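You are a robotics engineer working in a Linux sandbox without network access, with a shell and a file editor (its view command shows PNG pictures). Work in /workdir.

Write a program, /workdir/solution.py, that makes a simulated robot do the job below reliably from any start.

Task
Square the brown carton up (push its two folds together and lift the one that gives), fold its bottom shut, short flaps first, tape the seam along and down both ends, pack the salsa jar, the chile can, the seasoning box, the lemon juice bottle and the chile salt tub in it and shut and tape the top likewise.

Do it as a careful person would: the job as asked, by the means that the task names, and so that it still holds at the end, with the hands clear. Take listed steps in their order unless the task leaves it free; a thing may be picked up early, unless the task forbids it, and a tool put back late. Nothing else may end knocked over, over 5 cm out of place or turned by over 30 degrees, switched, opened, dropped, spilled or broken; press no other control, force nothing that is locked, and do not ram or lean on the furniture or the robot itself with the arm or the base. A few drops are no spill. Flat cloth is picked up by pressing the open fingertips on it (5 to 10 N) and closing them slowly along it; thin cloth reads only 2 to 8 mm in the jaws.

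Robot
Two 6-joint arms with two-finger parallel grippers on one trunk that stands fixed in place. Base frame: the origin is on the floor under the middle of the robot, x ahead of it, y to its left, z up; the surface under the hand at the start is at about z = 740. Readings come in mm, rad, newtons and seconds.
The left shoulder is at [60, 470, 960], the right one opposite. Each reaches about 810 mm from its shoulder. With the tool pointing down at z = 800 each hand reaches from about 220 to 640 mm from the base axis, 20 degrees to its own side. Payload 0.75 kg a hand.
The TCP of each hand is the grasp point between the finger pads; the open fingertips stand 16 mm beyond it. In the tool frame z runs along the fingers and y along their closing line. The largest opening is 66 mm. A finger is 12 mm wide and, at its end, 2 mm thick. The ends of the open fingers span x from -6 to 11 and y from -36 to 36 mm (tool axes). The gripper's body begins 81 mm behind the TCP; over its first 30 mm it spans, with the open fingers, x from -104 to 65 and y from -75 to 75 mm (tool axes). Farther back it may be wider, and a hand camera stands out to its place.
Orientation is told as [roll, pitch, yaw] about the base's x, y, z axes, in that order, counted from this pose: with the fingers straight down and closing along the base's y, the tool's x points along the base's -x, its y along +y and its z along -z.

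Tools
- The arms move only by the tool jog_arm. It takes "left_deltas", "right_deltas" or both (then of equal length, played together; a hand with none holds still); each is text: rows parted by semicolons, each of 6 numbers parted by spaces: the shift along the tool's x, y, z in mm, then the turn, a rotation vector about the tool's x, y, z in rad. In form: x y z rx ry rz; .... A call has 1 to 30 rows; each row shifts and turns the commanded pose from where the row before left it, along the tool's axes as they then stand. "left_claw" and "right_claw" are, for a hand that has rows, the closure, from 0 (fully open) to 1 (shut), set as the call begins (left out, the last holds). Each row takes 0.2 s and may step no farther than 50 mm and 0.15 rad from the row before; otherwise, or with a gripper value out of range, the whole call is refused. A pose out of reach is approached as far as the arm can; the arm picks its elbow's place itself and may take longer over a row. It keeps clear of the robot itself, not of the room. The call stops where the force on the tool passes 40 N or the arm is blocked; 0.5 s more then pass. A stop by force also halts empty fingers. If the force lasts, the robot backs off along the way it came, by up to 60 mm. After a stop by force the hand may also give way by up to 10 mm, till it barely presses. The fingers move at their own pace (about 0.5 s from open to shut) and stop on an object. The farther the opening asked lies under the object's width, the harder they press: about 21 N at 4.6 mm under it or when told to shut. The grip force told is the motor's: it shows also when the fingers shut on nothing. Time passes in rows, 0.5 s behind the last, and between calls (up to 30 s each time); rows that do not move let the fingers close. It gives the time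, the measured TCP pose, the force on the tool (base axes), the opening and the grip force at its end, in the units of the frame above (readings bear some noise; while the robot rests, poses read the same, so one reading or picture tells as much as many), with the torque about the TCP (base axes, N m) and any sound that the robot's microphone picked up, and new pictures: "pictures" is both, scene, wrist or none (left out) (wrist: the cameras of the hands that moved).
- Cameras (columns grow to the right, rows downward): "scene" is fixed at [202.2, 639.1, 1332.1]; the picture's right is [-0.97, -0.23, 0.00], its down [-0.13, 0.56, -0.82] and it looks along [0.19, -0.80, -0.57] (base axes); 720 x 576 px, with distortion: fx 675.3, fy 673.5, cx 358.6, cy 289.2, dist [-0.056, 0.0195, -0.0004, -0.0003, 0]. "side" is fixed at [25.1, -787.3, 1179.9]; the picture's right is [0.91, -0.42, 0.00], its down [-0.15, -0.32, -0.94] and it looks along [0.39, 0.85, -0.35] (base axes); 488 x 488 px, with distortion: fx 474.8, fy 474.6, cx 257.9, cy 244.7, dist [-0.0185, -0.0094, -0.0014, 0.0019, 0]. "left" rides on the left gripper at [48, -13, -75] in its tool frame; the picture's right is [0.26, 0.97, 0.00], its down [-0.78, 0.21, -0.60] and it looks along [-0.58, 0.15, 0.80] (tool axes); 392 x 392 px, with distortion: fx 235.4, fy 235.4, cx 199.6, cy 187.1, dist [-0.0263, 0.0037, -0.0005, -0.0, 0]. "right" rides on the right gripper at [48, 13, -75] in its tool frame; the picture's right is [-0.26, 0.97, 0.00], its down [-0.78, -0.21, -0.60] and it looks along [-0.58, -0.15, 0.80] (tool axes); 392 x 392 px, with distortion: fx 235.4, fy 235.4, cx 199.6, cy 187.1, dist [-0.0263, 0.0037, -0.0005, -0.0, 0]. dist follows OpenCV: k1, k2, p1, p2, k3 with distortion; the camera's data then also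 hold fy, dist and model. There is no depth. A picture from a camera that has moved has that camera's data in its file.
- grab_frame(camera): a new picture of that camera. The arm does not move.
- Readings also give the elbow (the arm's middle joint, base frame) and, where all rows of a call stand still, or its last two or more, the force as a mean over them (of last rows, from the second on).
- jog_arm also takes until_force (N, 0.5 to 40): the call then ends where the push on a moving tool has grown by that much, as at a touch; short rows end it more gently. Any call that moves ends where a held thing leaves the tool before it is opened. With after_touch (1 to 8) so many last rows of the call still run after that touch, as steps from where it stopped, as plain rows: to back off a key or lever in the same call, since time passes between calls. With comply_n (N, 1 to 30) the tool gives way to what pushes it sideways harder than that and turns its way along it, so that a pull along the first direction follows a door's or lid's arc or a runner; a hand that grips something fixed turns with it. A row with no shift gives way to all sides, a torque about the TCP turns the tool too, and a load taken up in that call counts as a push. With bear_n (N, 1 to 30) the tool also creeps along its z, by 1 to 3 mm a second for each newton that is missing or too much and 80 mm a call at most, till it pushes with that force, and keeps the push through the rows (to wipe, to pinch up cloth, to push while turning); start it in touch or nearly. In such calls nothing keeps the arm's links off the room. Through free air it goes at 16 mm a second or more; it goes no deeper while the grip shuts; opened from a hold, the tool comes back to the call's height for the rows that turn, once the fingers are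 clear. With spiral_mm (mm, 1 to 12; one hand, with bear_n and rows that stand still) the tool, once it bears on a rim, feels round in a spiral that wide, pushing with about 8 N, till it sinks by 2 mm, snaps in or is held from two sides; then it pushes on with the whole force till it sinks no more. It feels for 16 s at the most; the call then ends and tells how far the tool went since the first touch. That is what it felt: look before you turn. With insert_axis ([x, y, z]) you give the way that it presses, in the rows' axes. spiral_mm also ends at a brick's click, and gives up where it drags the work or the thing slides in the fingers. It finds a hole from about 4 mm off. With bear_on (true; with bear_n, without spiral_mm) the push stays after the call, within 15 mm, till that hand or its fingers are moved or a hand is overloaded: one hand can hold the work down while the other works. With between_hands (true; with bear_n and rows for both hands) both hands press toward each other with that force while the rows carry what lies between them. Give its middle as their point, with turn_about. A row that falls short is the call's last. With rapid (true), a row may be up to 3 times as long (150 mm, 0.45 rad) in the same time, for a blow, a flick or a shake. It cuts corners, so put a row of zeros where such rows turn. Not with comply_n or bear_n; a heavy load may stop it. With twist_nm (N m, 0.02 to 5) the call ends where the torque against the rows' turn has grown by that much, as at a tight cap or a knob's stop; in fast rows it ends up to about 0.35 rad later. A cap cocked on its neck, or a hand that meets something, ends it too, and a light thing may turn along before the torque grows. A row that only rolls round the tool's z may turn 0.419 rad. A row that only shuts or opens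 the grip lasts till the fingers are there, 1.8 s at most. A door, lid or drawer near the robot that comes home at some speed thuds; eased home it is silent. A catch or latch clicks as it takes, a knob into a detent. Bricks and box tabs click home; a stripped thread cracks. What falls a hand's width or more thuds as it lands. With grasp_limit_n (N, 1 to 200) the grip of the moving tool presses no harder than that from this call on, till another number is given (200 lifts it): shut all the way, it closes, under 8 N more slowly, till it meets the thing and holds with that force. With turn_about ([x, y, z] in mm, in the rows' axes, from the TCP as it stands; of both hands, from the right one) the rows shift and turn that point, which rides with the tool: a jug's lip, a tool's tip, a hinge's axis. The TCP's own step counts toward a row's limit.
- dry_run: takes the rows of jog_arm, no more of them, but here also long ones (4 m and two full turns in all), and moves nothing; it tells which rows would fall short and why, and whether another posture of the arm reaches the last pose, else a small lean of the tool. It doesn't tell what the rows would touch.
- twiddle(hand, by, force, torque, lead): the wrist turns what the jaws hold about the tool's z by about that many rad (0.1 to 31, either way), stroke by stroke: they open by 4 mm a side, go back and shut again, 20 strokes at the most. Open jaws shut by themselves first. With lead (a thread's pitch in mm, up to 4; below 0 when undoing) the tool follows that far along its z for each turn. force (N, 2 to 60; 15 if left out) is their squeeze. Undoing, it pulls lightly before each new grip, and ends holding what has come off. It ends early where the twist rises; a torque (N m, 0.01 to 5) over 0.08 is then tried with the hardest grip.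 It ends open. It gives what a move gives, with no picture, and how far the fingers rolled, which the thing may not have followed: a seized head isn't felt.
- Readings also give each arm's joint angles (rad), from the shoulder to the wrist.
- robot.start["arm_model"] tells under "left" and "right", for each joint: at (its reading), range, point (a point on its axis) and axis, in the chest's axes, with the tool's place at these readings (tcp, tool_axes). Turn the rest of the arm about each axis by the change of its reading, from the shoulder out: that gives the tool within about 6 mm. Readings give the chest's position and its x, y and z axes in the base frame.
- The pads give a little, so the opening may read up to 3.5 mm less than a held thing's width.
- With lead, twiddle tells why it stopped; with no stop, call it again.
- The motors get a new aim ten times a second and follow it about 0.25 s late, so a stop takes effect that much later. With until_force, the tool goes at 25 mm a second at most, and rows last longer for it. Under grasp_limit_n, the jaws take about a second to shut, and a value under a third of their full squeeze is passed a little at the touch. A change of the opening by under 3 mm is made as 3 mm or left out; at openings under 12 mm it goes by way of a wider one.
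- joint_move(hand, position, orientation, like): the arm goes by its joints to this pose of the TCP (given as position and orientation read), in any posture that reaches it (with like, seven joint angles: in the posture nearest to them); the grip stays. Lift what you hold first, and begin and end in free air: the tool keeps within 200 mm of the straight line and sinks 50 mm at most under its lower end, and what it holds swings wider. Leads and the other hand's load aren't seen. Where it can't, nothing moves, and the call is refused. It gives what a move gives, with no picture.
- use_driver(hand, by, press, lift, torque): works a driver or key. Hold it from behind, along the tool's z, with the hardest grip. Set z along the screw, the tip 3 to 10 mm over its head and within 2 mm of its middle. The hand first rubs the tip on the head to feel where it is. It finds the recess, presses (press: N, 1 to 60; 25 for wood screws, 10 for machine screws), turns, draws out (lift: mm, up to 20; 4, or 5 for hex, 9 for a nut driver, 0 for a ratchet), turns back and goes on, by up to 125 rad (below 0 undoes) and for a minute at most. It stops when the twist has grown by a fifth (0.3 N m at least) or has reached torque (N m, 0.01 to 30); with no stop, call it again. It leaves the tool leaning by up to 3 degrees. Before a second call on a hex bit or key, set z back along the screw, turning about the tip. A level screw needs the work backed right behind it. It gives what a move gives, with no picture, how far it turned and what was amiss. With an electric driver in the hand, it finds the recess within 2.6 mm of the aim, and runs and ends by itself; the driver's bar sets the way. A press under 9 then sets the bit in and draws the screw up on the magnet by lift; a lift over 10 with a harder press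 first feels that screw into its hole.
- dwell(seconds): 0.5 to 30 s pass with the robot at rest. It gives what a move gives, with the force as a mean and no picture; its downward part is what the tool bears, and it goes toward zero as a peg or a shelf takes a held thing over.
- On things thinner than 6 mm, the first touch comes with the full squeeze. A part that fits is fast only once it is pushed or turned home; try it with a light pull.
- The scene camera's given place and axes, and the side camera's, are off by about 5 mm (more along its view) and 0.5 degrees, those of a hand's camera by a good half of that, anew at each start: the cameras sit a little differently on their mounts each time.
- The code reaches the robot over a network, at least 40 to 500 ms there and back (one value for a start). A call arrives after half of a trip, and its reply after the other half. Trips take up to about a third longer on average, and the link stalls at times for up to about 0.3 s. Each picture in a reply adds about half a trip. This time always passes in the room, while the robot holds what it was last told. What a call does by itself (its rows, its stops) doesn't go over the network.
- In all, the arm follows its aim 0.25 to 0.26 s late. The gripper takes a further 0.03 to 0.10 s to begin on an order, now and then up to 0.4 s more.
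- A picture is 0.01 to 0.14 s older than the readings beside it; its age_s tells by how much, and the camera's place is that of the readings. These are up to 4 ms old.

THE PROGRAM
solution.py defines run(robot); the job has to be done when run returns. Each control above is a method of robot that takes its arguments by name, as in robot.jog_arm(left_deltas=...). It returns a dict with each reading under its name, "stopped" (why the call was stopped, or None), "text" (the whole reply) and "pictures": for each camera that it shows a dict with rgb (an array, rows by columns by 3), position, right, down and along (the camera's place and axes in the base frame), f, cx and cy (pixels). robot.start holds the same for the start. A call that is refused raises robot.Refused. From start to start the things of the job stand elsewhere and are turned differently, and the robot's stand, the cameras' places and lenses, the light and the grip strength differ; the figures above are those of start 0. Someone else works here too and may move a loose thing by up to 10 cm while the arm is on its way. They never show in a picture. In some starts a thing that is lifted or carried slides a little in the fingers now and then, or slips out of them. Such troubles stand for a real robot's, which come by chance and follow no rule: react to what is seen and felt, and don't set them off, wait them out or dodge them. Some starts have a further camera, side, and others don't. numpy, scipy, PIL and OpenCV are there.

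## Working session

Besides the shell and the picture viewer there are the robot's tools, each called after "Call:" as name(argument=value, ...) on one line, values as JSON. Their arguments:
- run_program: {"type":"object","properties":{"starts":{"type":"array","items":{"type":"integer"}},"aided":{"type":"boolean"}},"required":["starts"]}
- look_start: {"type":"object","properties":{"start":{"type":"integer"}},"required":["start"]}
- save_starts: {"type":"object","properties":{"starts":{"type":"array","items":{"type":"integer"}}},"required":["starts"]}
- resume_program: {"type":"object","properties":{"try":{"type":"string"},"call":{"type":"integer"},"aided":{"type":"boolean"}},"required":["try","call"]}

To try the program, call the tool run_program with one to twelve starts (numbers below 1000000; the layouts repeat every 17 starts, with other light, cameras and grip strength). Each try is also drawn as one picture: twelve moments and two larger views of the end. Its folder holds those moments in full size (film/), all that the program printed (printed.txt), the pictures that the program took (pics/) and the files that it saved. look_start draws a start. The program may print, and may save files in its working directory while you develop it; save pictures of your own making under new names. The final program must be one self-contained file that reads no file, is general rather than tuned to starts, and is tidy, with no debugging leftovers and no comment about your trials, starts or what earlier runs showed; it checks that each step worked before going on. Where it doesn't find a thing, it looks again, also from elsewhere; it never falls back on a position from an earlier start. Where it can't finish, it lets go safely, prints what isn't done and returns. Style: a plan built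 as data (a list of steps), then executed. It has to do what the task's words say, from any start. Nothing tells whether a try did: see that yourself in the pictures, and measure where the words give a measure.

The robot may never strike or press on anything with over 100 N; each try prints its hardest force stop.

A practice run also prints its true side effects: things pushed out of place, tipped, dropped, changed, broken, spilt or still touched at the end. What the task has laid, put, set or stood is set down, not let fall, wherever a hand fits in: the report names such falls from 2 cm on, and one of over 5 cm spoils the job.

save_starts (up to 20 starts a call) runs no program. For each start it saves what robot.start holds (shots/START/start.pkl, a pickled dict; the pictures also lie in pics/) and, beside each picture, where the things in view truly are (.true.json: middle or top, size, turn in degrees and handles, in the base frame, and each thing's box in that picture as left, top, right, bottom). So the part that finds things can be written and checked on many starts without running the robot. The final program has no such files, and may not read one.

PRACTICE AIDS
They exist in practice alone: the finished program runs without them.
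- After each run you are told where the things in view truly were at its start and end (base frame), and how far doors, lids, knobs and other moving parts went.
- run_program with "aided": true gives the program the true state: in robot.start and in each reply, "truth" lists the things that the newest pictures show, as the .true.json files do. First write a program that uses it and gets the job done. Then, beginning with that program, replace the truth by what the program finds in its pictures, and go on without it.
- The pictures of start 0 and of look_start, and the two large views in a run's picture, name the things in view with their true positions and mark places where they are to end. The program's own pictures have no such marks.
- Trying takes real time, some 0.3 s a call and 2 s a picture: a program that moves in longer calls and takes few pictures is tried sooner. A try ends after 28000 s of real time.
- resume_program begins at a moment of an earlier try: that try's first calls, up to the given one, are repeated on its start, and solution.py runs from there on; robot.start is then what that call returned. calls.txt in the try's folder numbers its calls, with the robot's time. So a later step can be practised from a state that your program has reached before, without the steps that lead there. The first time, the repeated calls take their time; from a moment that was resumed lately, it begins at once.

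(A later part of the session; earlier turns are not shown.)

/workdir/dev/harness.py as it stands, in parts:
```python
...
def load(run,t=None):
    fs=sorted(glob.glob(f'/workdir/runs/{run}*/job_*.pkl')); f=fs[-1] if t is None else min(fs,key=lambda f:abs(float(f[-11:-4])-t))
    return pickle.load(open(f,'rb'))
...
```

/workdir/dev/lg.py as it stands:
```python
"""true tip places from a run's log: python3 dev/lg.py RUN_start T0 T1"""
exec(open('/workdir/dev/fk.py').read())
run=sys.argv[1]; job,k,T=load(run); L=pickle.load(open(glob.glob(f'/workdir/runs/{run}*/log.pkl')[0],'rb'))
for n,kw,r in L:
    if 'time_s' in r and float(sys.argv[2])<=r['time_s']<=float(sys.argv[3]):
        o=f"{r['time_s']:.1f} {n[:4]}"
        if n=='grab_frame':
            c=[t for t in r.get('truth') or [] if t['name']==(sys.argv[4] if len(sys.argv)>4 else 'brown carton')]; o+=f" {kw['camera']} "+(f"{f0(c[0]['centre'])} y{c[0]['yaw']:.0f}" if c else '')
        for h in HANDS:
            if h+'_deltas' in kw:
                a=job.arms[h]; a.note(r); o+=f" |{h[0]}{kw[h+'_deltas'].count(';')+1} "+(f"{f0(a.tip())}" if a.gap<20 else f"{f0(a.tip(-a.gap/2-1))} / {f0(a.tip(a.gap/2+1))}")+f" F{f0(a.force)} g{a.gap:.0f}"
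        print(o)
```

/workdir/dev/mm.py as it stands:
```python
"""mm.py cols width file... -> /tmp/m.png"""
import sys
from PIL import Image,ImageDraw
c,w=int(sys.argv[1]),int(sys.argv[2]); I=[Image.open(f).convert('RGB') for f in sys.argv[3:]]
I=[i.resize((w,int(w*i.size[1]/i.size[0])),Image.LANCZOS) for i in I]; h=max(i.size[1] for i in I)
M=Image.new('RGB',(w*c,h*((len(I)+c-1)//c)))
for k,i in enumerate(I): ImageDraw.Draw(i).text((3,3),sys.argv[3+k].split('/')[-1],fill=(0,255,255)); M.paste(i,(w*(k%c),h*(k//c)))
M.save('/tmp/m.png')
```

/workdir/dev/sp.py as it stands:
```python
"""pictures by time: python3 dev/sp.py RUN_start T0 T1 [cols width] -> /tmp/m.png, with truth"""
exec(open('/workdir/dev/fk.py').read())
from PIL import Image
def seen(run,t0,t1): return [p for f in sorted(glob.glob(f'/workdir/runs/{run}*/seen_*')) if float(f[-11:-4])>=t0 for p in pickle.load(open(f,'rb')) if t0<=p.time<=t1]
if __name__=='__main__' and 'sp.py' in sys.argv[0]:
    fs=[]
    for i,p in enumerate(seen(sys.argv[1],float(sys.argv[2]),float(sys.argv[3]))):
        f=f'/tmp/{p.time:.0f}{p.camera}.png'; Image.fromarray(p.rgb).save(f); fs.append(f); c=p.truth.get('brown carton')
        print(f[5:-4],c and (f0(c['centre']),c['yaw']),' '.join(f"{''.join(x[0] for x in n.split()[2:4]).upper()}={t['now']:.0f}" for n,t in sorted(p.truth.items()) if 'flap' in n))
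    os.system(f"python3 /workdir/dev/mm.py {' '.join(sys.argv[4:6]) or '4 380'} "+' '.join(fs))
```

```bash
cd /workdir && cat src/y_recover.py src/i_fallen.py; timeout 100 python3 dev/lg.py 119_start10 44 150 "salsa jar" | cut -c1-150; timeout 100 python3 dev/sp.py 119_start10 44 150 6 320 >/dev/null
```

```text
def let_go(job, hand):
    """Lower whatever a hand grips until it rests, open the fingers and draw the hand back."""
    rig, arm = job.rig, job.arms[hand]
    if arm.grip > 4 and arm.gap > 1.5:
        lowest = arm.points(arm.joints, arm.gap)[:, 2].min()
        for depth in np.linspace(lowest - TABLE_Z, 0, 5)[:-1]:
            if rig.joint_path(hand, line(arm.target, raised(arm.pose, -depth))):
                rig.go({hand: raised(arm.pose, -depth)}, step=5, until_force=8)
                break
        rig.claw({hand: min(arm.gap + 25, 66)})
    arm.carry([])
    for back, up in ((35, 70), (35, 30), (0, 70), (35, 0), (0, 30)):
        way = [backed(arm.pose, back), raised(backed(arm.pose, back), float(up))]
        if arm.pose[0][2] < 1000 and rig.joint_path(hand, line(arm.target, way[0]) + line(*way)):
            rig.go(*[{hand: pose} for pose in way], step=12, grasp_limit_n=200)
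            return


def free_hand(job, hand):
    """Put away what a hand carries."""
    for thing in [job.gun, *job.groceries.values()]:
        if job.arms[hand].cargo and thing.name not in job.rig.things:
            lay_gun(job) if thing is job.gun else set_aside(job, hand, thing)


def withdraw(job):
    """Get both hands empty and clear of the work, as far as can be."""
    for hand in sorted(HANDS, key=lambda hand: bool(job.arms[hand].cargo)):
        for action in (free_hand, let_go):
            with contextlib.suppress(Trouble, job.rig.robot.Refused):
                action(job, hand)
    for hand in sorted(HANDS, key=lambda hand: SIDE[hand] * job.arms[hand].pose[0][1], reverse=True):
        with contextlib.suppress(Trouble, job.rig.robot.Refused):
            job.rest(hand)
            job.rig.anchor(hand)


def loose_angles(carton):
    """The angles of the carton that can change by mishap, with their ranges."""
    if abs(carton.frame[2, 1]) < 0.5:
        return {'walls': (2, 100)}
    _, along, far = standing(carton)
    if min(carton.angles[flap] for flap in upper_flaps(carton, far)) > 80:
        return {}
    walls = {'walls': (54, 104)} if carton.frame[2, 1] < 0 else {}
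    return {**walls, **dict.fromkeys(upper_flaps(carton, far), (-28, 80)), **dict.fromkeys(upper_flaps(carton, along), (-60, 100))}


def take_stock(job, before):
    """Find again what a step that went wrong may have moved; the carton may still be as it was before the step."""
    if job.site is None:
        return
    job.rig.things['carton'] += before.blocks()
    pictures = [job.rig.picture(camera) for camera in job.rig.fixed_cameras]
    pictures += job.look({hand: job.viewpoint(hand, job.carton.middle, 340) for hand in HANDS})
    fits = [job.locate(pictures, loose_angles(guess), 130, guess) for guess in (before, job.carton)]
    require(job.accept(max(fits, key=Fit.score)), 'the carton was not found again')
    for thing in [job.gun, *job.groceries.values()]:
        if thing.name not in job.rig.things:
            find_again(job, thing)
def room_for(job, hand, lying, poses):
    """The room that a hand has on its way through poses close above a lying thing; -99 if it cannot go there."""
    if job.rig.posture(hand, poses[1], 0.1) is None or min(lowest(hand, pose) for pose in poses) < lying.foot[2] + 2:
        return -99.0
    return job.rig.workable(hand, poses, but=(*beside(job, lying), 'ledge' if lying.foot[2] == LEDGE_Z else 'table'), room=0.1) or -99.0


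def turn_upright(job, thing, lying):
    """Take a round thing that lies by its sides and stand it on the ledge, or else lay it there for a better grasp."""
    top, (shift, frame), found = heading(lying.yaw + 90), thing.toppling(), []
    middle = lying.foot + (lying.height / 2 + 2) * UP + 5 * top
    for hand, lean, side in itertools.product(HANDS, (50, 42, 34, 26, 15, 0, -15, -30), (-1, 1)):
        pose = middle, axes(mix(-UP, -top, lean), y=side * cross(UP, top))
        room = room_for(job, hand, lying, [sighting(pose), backed(pose, 48), pose, raised(pose, 60)])
        stands = lowest(hand, pose, top) > lying.foot @ top - thing.height / 2 + 4
        found.append((min(room, 12) - 60 * (room < 2) + 20 * stands - abs(lean - 42) / 10, room, hand, pose))
    _, room, hand, pose = max(found, key=lambda one: one[0])
    require(room > 1, f'the {lying.name} is out of reach')
    pose = sighted(job, lying, hand, pose)
    if pose and gripped(job, lying, hand, pose):
        thing.hold = lying.hold[0] + lying.hold[1] @ shift, lying.hold[1] @ frame
        set_aside(job, hand, thing, lying)


def tipping(edge, toward, side, lean, angle):
    """Open jaws with one fingertip on the side of a flat box and one on its top, when it has rolled so far about its far edge."""
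    axis = cross(UP, toward)
    roll = turn(rad(angle) * axis)
    return tip_at(edge + roll @ (27 * UP - 45 * toward), axes(mix(roll @ mix(-UP, toward, 12), axis, lean), y=side * roll @ mix(toward, UP, 12)))


def tip_up(job, thing, lying):
    """Roll a box that lies flat, too wide for the jaws, onto its narrow side."""
    rig, found = job.rig, []

    def way(quarter, side, lean):
        toward = heading(lying.yaw + quarter)
        poses = [tipping(lying.foot + 42 * toward, toward, side, lean, angle) for angle in (0, 18, 36, 54, 72)]
        start = [raised(poses[0], up * UP - 12 * toward) for up in (45, 6)]
        return [sighting(start[1]), *start, raised(poses[0], 6.0), *poses, backed(poses[-1], 60)]

    for hand, *style in itertools.product(HANDS, range(0, 360, 90), (-1, 1), (0, -12, 12, -24, 24)):
        room = room_for(job, hand, lying, way(*style))
        found.append((min(room, 12) - 60 * (room < 2) - abs(style[2]) / 3, room, hand, style))
    _, room, hand, style = max(found, key=lambda one: one[0])
    require(room > 1, f'the {lying.name} is out of reach')
    if sighted(job, lying, hand, way(*style)[2]):
        stations, down = [{hand: pose} for pose in way(*style)], {hand: -7.0 * UP}
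        rig.go(stations[1])
        rig.settle(hand, within=1.5)
        rig.go(*stations[2:4], step=8)
        rig.go(stations[4], step=3, push=down)
        rig.claw({hand: 0}, rows=3, grasp_limit_n=5)
        rig.go(*stations[5:9], step=6, swing=0.08, push=down)
        rig.go(stations[8], claw={hand: 66}, grasp_limit_n=200)
        rig.go(stations[9], step=8)


def find_again(job, thing):
    """Look for a thing, first where it was last, and stand it up if it has fallen over."""
    shapes = [thing] if thing is job.gun else [thing, thing.fallen()]
    for attempt in range(6):
        found = job.seek(shapes, thing.foot)
        if found is thing:
            return
        thing.foot = found.foot
        (tip_up if thing.period else turn_upright)(job, thing, found)
    raise Trouble(f'the {thing.name} could not be stood up')
49.0 jog_ |l6 278,230,893 / 214,253,893 F-6,3,-1 g66
50.4 jog_ |l3 285,257,838 / 221,281,838 F2,-0,5 g66
51.2 jog_ |l1 289,255,838 / 225,278,838 F-6,4,0 g66
52.6 jog_ |l4 284,248,790 / 220,271,790 F2,-1,5 g66
54.2 jog_ |l3 279,249,790 / 225,268,790 F0,0,6 g55
56.3 jog_ |l3 267,253,820 / 241,262,820 F-1,1,-1 g25
58.8 jog_ |r9 174,-354,1050 / 240,-355,1066 F1,0,-5 g66
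60.0 jog_ |l3 256,254,851 F1,0,-8 g0
62.7 jog_ |l10 261,259,957 F1,0,-6 g0
64.7 jog_ |l7 271,329,1046 F0,-1,-6 g0
65.5 join
68.1 jog_ |r10 273,-367,1042 / 273,-299,1041 F-6,-3,-3 g66
69.0 join
70.9 jog_ |l5 263,78,1027 / 262,132,985 F-4,5,0 g66 |r5 262,-235,1032 / 263,-173,1062 F-6,-5,-2 g66
77.4 jog_ |r4 270,-365,1044 / 272,-297,1043 F7,5,3 g66
79.3 jog_ |l6 229,337,1005 / 275,382,982 F8,-3,1 g66
81.9 jog_ |r2 270,-366,1042 / 270,-298,1042 F7,4,4 g66
83.2 jog_ |l3 262,373,1025 / 319,398,997 F-7,0,-3 g66
84.9 jog_ |l5 186,352,1027 / 213,408,999 F6,-0,5 g66
88.8 jog_ |l8 221,289,885 / 289,290,885 F-4,5,1 g66
90.2 jog_ |l3 216,262,839 / 284,262,839 F1,-2,4 g66
91.0 jog_ |l1 218,258,840 / 286,258,840 F-5,7,-0 g66
91.8 jog_ |l1 217,261,838 / 285,261,838 F0,-0,5 g66
93.3 jog_ |l4 216,259,791 / 285,259,791 F1,-1,4 g66
95.1 jog_ |l3 221,260,790 / 279,260,790 F2,-0,5 g55
96.3 jog_ |l3 221,260,819 / 278,259,818 F0,0,-10 g55
99.7 jog_ |l11 79,295,912 / 132,295,913 F3,-5,-1 g51
100.5 jog_ |l1 76,297,898 / 129,297,898 F1,1,8 g51
102.0 jog_ |l3 76,291,895 / 129,291,895 F-2,4,8 g51
103.3 jog_ |l3 74,290,926 / 127,290,927 F1,-2,-9 g51
104.2 jog_ |l1 76,294,915 / 129,294,915 F1,-0,3 g51
105.0 jog_ |l1 77,295,898 / 130,294,898 F-1,-0,2 g51
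106.4 jog_ |l3 77,293,895 / 130,293,896 F-2,6,13 g51
107.5 jog_ |l21 77,294,896 / 130,294,896 F-2,2,3 g51
108.8 jog_ |l1 70,296,895 / 139,295,895 F1,-7,2 g66
111.2 jog_ |l9 72,298,1002 / 140,297,1001 F0,-2,-6 g66
113.7 jog_ |l9 269,297,1044 / 269,365,1044 F-5,3,-6 g66
114.5 join
115.5 jog_ |r2 268,-366,1042 / 268,-298,1042 F-2,-2,-5 g66
116.3 join
118.2 jog_ |l5 264,80,1032 / 263,134,990 F-7,5,-1 g66 |r5 266,-225,1036 / 267,-164,1066 F-6,-4,-3 g66
125.0 jog_ |r4 270,-363,1044 / 271,-295,1044 F6,6,4 g66
126.8 jog_ |l6 223,341,1004 / 269,386,981 F7,-3,1 g66
129.5 jog_ |r2 269,-366,1044 / 269,-298,1044 F7,4,5 g66
131.9 jog_ |l9 180,417,1107 / 223,364,1103 F0,1,-6 g66
136.5 jog_ |l19 -37,296,1104 / -23,363,1100 F4,3,-4 g66
141.4 jog_ |l14 351,240,870 / 419,240,869 F-7,6,1 g66
142.8 jog_ |l3 350,206,834 / 418,205,834 F0,-2,5 g66
143.6 jog_ |l1 349,208,830 / 417,208,830 F1,-1,4 g66
145.0 jog_ |l4 348,209,784 / 416,210,784 F1,-0,4 g66
146.8 jog_ |l3 355,209,783 / 409,210,783 F-1,0,5 g52
148.0 jog_ |l3 352,212,805 / 406,212,803 F-0,-0,-9 g52
```

View /tmp/m.png

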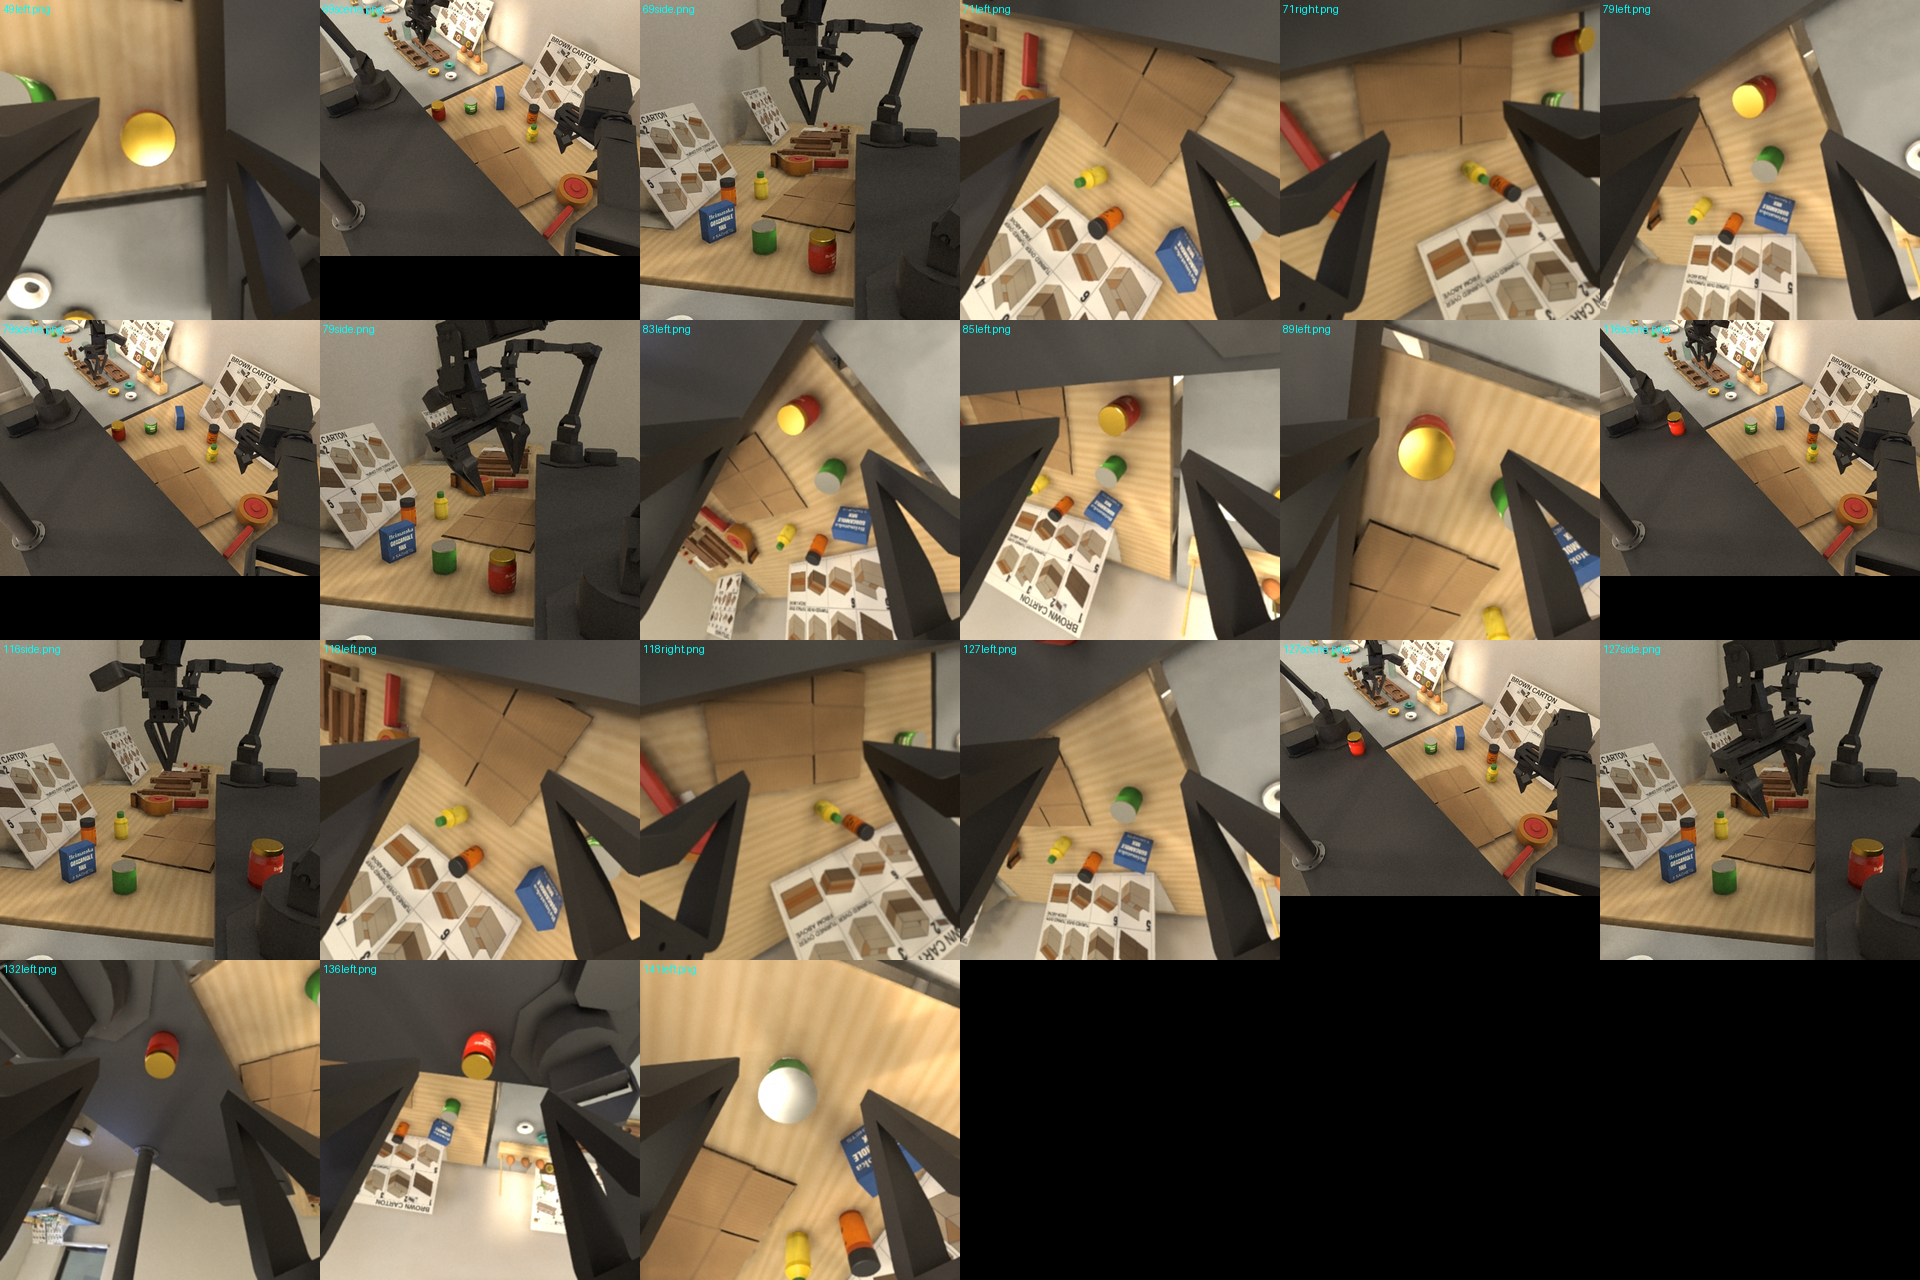

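```bash
cd /workdir && grep -h "out of reach, appr" runs/*/printed.txt | grep -v "robot's body" | cut -c1-230 | tail -12; python3 - <<'E'
import pickle
L=pickle.load(open('/workdir/runs/119_start12/log.pkl','rb'))
for n,k,r in L:
    if n=='jog_arm' and 992<r['time_s']<994: print({a:b for a,b in r.items() if a not in('truth',) and 'angles' not in a})
E
cat src/n_pack.py src/o_shut.py src/m_turn.py
```

```text
   874.1 right hand out of reach, approached as far as the arm can: row 5 (row 5: joint 5 at its end (1 is at the shoulder); short by 7.0 mm and 0.017 rad)
   917.7 right hand out of reach, approached as far as the arm can: row 16 (row 16: joint 6 at its end (1 is at the shoulder); short by 10.0 mm and 0.192 rad)
   982.1 right hand out of reach, approached as far as the arm can: row 5 (row 5: joint 2 at its end (1 is at the shoulder); short by 53.0 mm and 0.07 rad)
{'stopped': None, 'time_s': 992.4, 'left_position': [215.1, 64.3, 834.3], 'left_orientation': [0.079, -0.506, -1.086], 'left_wrist_force': [-2.3, 11.5, 4.1], 'left_ft_torque': [-0.22, 0.08, 0.02], 'left_finger_gap': 54.0, 'left_gripper_force': 0.5, 'left_elbow': [99.8, 335.0, 1231.1], 'left hand out of reach, approached as far as the arm can': "row 27 (row 27: the arm would meet the robot's body; short by 7.0 mm and 0.052 rad)", 'right_position': [408.1, -69.0, 836.2], 'right_orientation': [0.038, -0.489, 2.239], 'right_wrist_force': [-12.2, -11.5, 2.1], 'right_ft_torque': [0.15, -0.08, -0.15], 'right_finger_gap': 53.8, 'right_gripper_force': 1.5, 'right_elbow': [257.9, -311.1, 1130.8], "left joints allow a turn about the tool's z of": [0.0, -1.571], "right joints allow a turn about the tool's z of": [4.712, -1.222], 'chest position': [-0.1, -0.1, 960.0], 'chest axes': [[1.0, 0.0, 0.0], [0.0, 1.0, 0.0],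 [0.0, 0.0, 1.0]]}
{'stopped': None, 'time_s': 993.5, 'left_position': [215.0, 64.3, 834.0], 'left_orientation': [0.077, -0.504, -1.086], 'left_wrist_force': [1.3, -1.3, -1.1], 'left_ft_torque': [0.26, -0.12, 0.04], 'left_finger_gap': 54.3, 'left_gripper_force': 0.8, 'left_elbow': [100.0, 334.0, 1231.0], 'left hand out of reach, approached as far as the arm can': "row 1 (row 1: the arm would meet the robot's body; short by 9.0 mm and 0.017 rad)", 'right_position': [408.4, -69.5, 836.5], 'right_orientation': [0.036, -0.49, 2.251], 'right_wrist_force': [-12.0, -8.4, 1.5], 'right_ft_torque': [0.15, -0.23, -0.19], 'right_finger_gap': 53.5, 'right_gripper_force': 0.1, 'right_elbow': [258.0, -310.9, 1130.1], "left joints allow a turn about the tool's z of": [0.0, -1.571], "right joints allow a turn about the tool's z of": [4.712, -1.222], 'chest position': [-0.1, -0.1, 960.0], 'chest axes': [[1.0, 0.0, 0.0], [0.0, 1.0, 0.0], [0.0, 0.0, 1.0]]}
SLOTS = {'salsa jar': (45, 38, 'chile can'), 'chile can': (45, 39, 'salsa jar'), 'seasoning box': (0, -24, 'seasoning box'),
         'lemon juice bottle': (58, -39, 'chile salt tub'), 'chile salt tub': (56, -39, 'lemon juice bottle')}


def spread_flaps(job):
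    """Bend the short top flaps outward, so that a hand fits between them."""
    rig, shut = job.rig, dict.fromkeys(HANDS, 0)
    for attempt in range(3):
        centre(job)
        carton = job.carton
        flaps = upper_flaps(carton, standing(carton)[1])
        way = [(30, 52), (0, 55), (-28, 47), (-48, 26), (-56, 2), (-52, -16), (-58, 20), (-45, 100)]
        rig.travel(tucking(carton, 30, 100, 25, 0), claw=shut, within=4)
        rig.go(*[tucking(carton, *point, 25, 0) for point in way], step=11)
        job.believe(carton.set(dict.fromkeys(flaps, -50.0)))
        job.observe(dict.fromkeys(flaps, (-80, 8)))
        if max(job.carton.angles[flap] for flap in flaps) < -36:
            return
    raise Trouble('the top flaps do not stay spread')


def slot(job, thing):
    """Where a thing is to stand in the carton, and its yaw. Of two that share a row, each takes its own side."""
    (middle, along, far), (at, across, partner) = standing(job.carton), SLOTS[thing.name]
    other = job.groceries[partner].foot
    side = np.sign((middle if other[2] == FLOOR_Z else thing.foot) @ along - other @ along)
    return level(middle + side * at * along + across * far) + FLOOR_Z * UP, bearing(far)


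def entering(job, hand, pose, foot):
    """The way of a hand in over the end of the carton and down to the pose that sets a thing on its foot."""
    middle, along, far = standing(job.carton)
    inward = far * ((middle - foot) @ far)
    return [raised(pose, level(middle - foot) + 95 * SIDE[hand] * along - 0.5 * inward + 165 * UP),
            raised(pose, 0.1 * inward + 100 * UP), pose]


def best_entry(job, hand, thing, foot, poses):
    """Of some poses that set a thing in the carton: the merit, the room around the hand and the index of the best."""
    rig, found = job.rig, [(-99.0, -99.0, 0)]
    blocks = [Block(block.middle + 15 * block.frame[:, 2], block.half + 15 * UP, block.frame) for block in job.carton.blocks()]
    blocks += [other.blocks()[0] for other in job.groceries.values() if other.foot[2] == FLOOR_Z and other is not thing]
    points = hand_points(hand, thing.grip + 8)
    for k, pose in enumerate(poses):
        q = rig.posture(hand, pose, 0.15)
        room = -99 if q is None else min(block.distance(pose[0] + points @ pose[1].T).min() for block in blocks)
        if room > -4 and rig.workable(hand, entering(job, hand, pose, foot), room=0.1):
            found.append((min(room, 14) - 1.5 * abs(q[5] - q[0]), room, k))
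    return max(found)


def packing_grasp(job, thing):
    """The hand and pose that take a thing so that it can be set in its slot, or None."""
    (foot, yaw), found = slot(job, thing), []
    for hand, lean in itertools.product(HANDS, (21, 24, 27, 29, 32)):
        merit, room, _ = best_entry(job, hand, thing, foot, grasps(thing, foot, yaw, [lean]))
        option = best_grasp(job, thing, [hand], [lean], [(0,)]) if room > -4 else None
        if option and option[2] > 4:
            found.append((merit + min(option[2], 10), *option[:2]))
    return max(found, key=lambda one: one[0])[1:] if found else None


def packed(job, hand, thing):
    """Whether a thing that was just set down shows in the carton or, failing that, nowhere outside it."""
    foot, pictures = thing.foot, []
    for elevation in (80, 68):
        pictures += job.look({hand: job.viewpoint(hand, foot + 60 * UP, 240, (60, 90, 120, 150), (elevation,))})
        if thing.find(job.views(pictures), FLOOR_Z, near=foot, enough=0.3) and norm(thing.foot - foot) < 40:
            job.note(thing)
            return True
        thing.foot = foot
    job.rest(hand)
    pictures += [job.rig.picture(camera) for camera in job.rig.fixed_cameras]
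    if thing.find(job.views(pictures), taken=[Block(job.carton.middle, (120, 60, 85), job.carton.frame)], enough=0.5):
        job.note(thing)
    return thing.foot[2] == FLOOR_Z


def pack(job, name):
    """Set a grocery upright in its slot in the carton."""
    rig, thing = job.rig, job.groceries[name]
    for attempt in range(6):
        if thing.foot[2] == FLOOR_Z:
            return
        centre(job)
        if packing_grasp(job, thing) is None:
            park(job, thing)
            continue
        hand = pick(job, thing, lambda: packing_grasp(job, thing))
        lift(job, hand, thing)
        foot, yaw = slot(job, thing)
        swings = range(0, 360, 180 if thing.period else 10)
        best = best_entry(job, hand, thing, foot, [carried_to(thing, foot, yaw + swing) for swing in swings])[2]
        watcher = OTHER[hand]
        rig.travel({watcher: job.viewpoint(watcher, job.carton.middle, 330)}, claw={watcher: 66})
        rig.travel({hand: entering(job, hand, carried_to(thing, foot, yaw + swings[best]), foot)[0]}, pace=0.85)
        check_hold(job, hand, thing)
        job.observe(hands=[watcher], distances=(330, 380))
        foot, yaw = slot(job, thing)
        way = entering(job, hand, carried_to(thing, foot, yaw + swings[best]), foot)
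        rig.go(*[{hand: pose} for pose in way[:2]], step=22)
        rig.settle(hand, within=1.5)
        put(job, hand, thing, foot, yaw + swings[best], thing.grip + 8, way[1])
        job.rest(watcher)
        if packed(job, hand, thing):
            return
    raise Trouble(f'the {name} could not be packed')
def fold_short_top_flaps(job):
    """Fold the spread short flaps in, down to the groceries; they spring half way back."""
    rig = job.rig
    for attempt in range(3):
        centre(job)
        carton = job.carton
        flaps = upper_flaps(carton, standing(carton)[1])
        way = [(-78, 28), (-45, 34), (-15, 53), (25, 50), (42, 33), (50, 8), (50, -3), (50, -3), (50, 8), (40, 100)]
        rig.travel(tucking(carton, -85, 75, 32, 0), claw=dict.fromkeys(HANDS, 0), within=4)
        rig.go(*[tucking(carton, *point, 32, 0) for point in way], step=11)
        job.believe(carton.set(dict.fromkeys(flaps, 38.0)))
        job.observe(dict.fromkeys(flaps, (-50, 90)))
        if min(job.carton.angles[flap] for flap in flaps) > 22:
            return
    raise Trouble('the short top flaps do not stay folded')


def forking(carton, inward, height, across, roll, gap=66.0, finger=-1):
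    """Both hands astride the far long flap, the outer finger rolled up by so many degrees over the inner one.

    The inner (-1) or outer (1) fingertips lie so far inside the short walls, over their hinges and inside the far wall.
    """
    middle, along, far = standing(carton)
    station = {}
    for hand, side in SIDE.items():
        flat = leaning(-side * along, 55, UP)
        frame = axes(flat[:, 2], x=mix(flat[:, 0], -far, roll))
        point = middle + side * (105 - inward) * along + (49 + height) * UP + (70 - across) * far
        station[hand] = tip_at(point, frame, finger * (gap / 2 + 1) * np.sign(frame[:, 1] @ far))
    return station


def fork_far_flap(job):
    """Hold each short flap down with one finger while the other finger folds the far long flap over it."""
    rig = job.rig
    for attempt in range(3):
        centre(job)
        carton, flaps = job.carton, long_flaps(job.carton)
        shorts, far = upper_flaps(carton, standing(carton)[1]), standing(carton)[2]
        rig.travel(forking(carton, 5, 82, 51, 8), claw=dict.fromkeys(HANDS, 66), within=2.5)
        rig.go(forking(carton, 20, 42, 51, 8), forking(carton, 30, 22, 51, 8), step=12)
        for roll, gap in ((12, 66), (38, 66), (58, 66), (63, 55), (66, 45), (67, 35)):
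            rig.go(forking(carton, 34, 1, 52, roll, gap), step=7, claw=dict.fromkeys(HANDS, gap), push=dict.fromkeys(HANDS, -7.0 * UP))
        for angle, roll, gap in ((58, 48, 45), (61, 30, 55), (70, 12, 55), (81, 8, 55), (90, 5, 55), (90, 5, 55)):
            rig.go(forking(carton, 50, 7 + 47 * np.cos(rad(angle)), 47 * np.sin(rad(angle)), roll, gap, 1), step=7,
                   claw=dict.fromkeys(HANDS, gap), push=dict.fromkeys(HANDS, -6.0 * mix(far, UP, angle)))
        rig.go(forking(carton, 45, 48, 30, 5, 55, 1), forking(carton, 20, 105, 20, 5, 55, 1), step=12)
        job.believe(carton.set({**dict.fromkeys(shorts, 86.0), flaps['right']: 44.0}))
        job.observe({**dict.fromkeys(shorts, (30, 92)), **dict.fromkeys(flaps.values(), (-12, 70))})
        if job.carton.angles[flaps['right']] > 33:
            return
    raise Trouble('the far top flap could not be folded over the short ones')
def clasping(point, along, roll, off):
    """A grip on the carton's short walls: the right fingertips are a pivot, the left ones have rolled it so far."""
    far = cross(UP, along)
    return {'left': tip_at(point - (109 + off) * along, axes(along, x=-mix(far, -UP, roll))),
            'right': tip_at(point + (110 + off) * along, leaning(-along, 66, -far))}


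def turn_over(job):
    """Clasp the empty carton between both hands, roll it half a turn and set it down on its bottom."""
    rig, right = job.rig, heading(-90)
    goal = BENCH + (TABLE_Z + 57.0) * UP
    for attempt in range(3):
        centre(job)
        carton, (middle, along, _) = job.carton, standing(job.carton)
        first, last = middle - 34 * UP, goal + 34 * UP
        squeeze = {hand: -5.0 * SIDE[hand] * along for hand in HANDS}
        rig.travel(clasping(first + 45 * UP, along, 0, 32), claw={'left': 40, 'right': 0})
        rig.go(clasping(first, along, 0, 12), step=14)
        rig.settle(*HANDS, within=2.5)
        rig.go(clasping(first, along, 0, -7), step=5, push=squeeze)
        way = [clasping(level(first + (last - first) * k / 6) + 890 * UP, unit(along + (right - along) * k / 6), 30 * k, -7) for k in range(7)]
        rig.go(*way, clasping(last + 14 * UP, right, 180, -7), step=12, swing=0.1, push=squeeze)
        rig.go(clasping(last - 4 * UP, right, 180, -7), step=5, push=squeeze)
        rig.go(clasping(last, right, 180, 16), clasping(last + 70 * UP, right, 180, 40), step=14)
        job.believe(Carton(goal, turn(np.pi * right) @ about(2, rad(-90 - bearing(along))) @ carton.frame, carton.angles))
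        job.observe(dict.fromkeys(FLAPS[4:], (-12, 12)))
        if job.carton.frame[2, 1] > 0.9:
            return
    raise Trouble('the carton could not be turned over')
```

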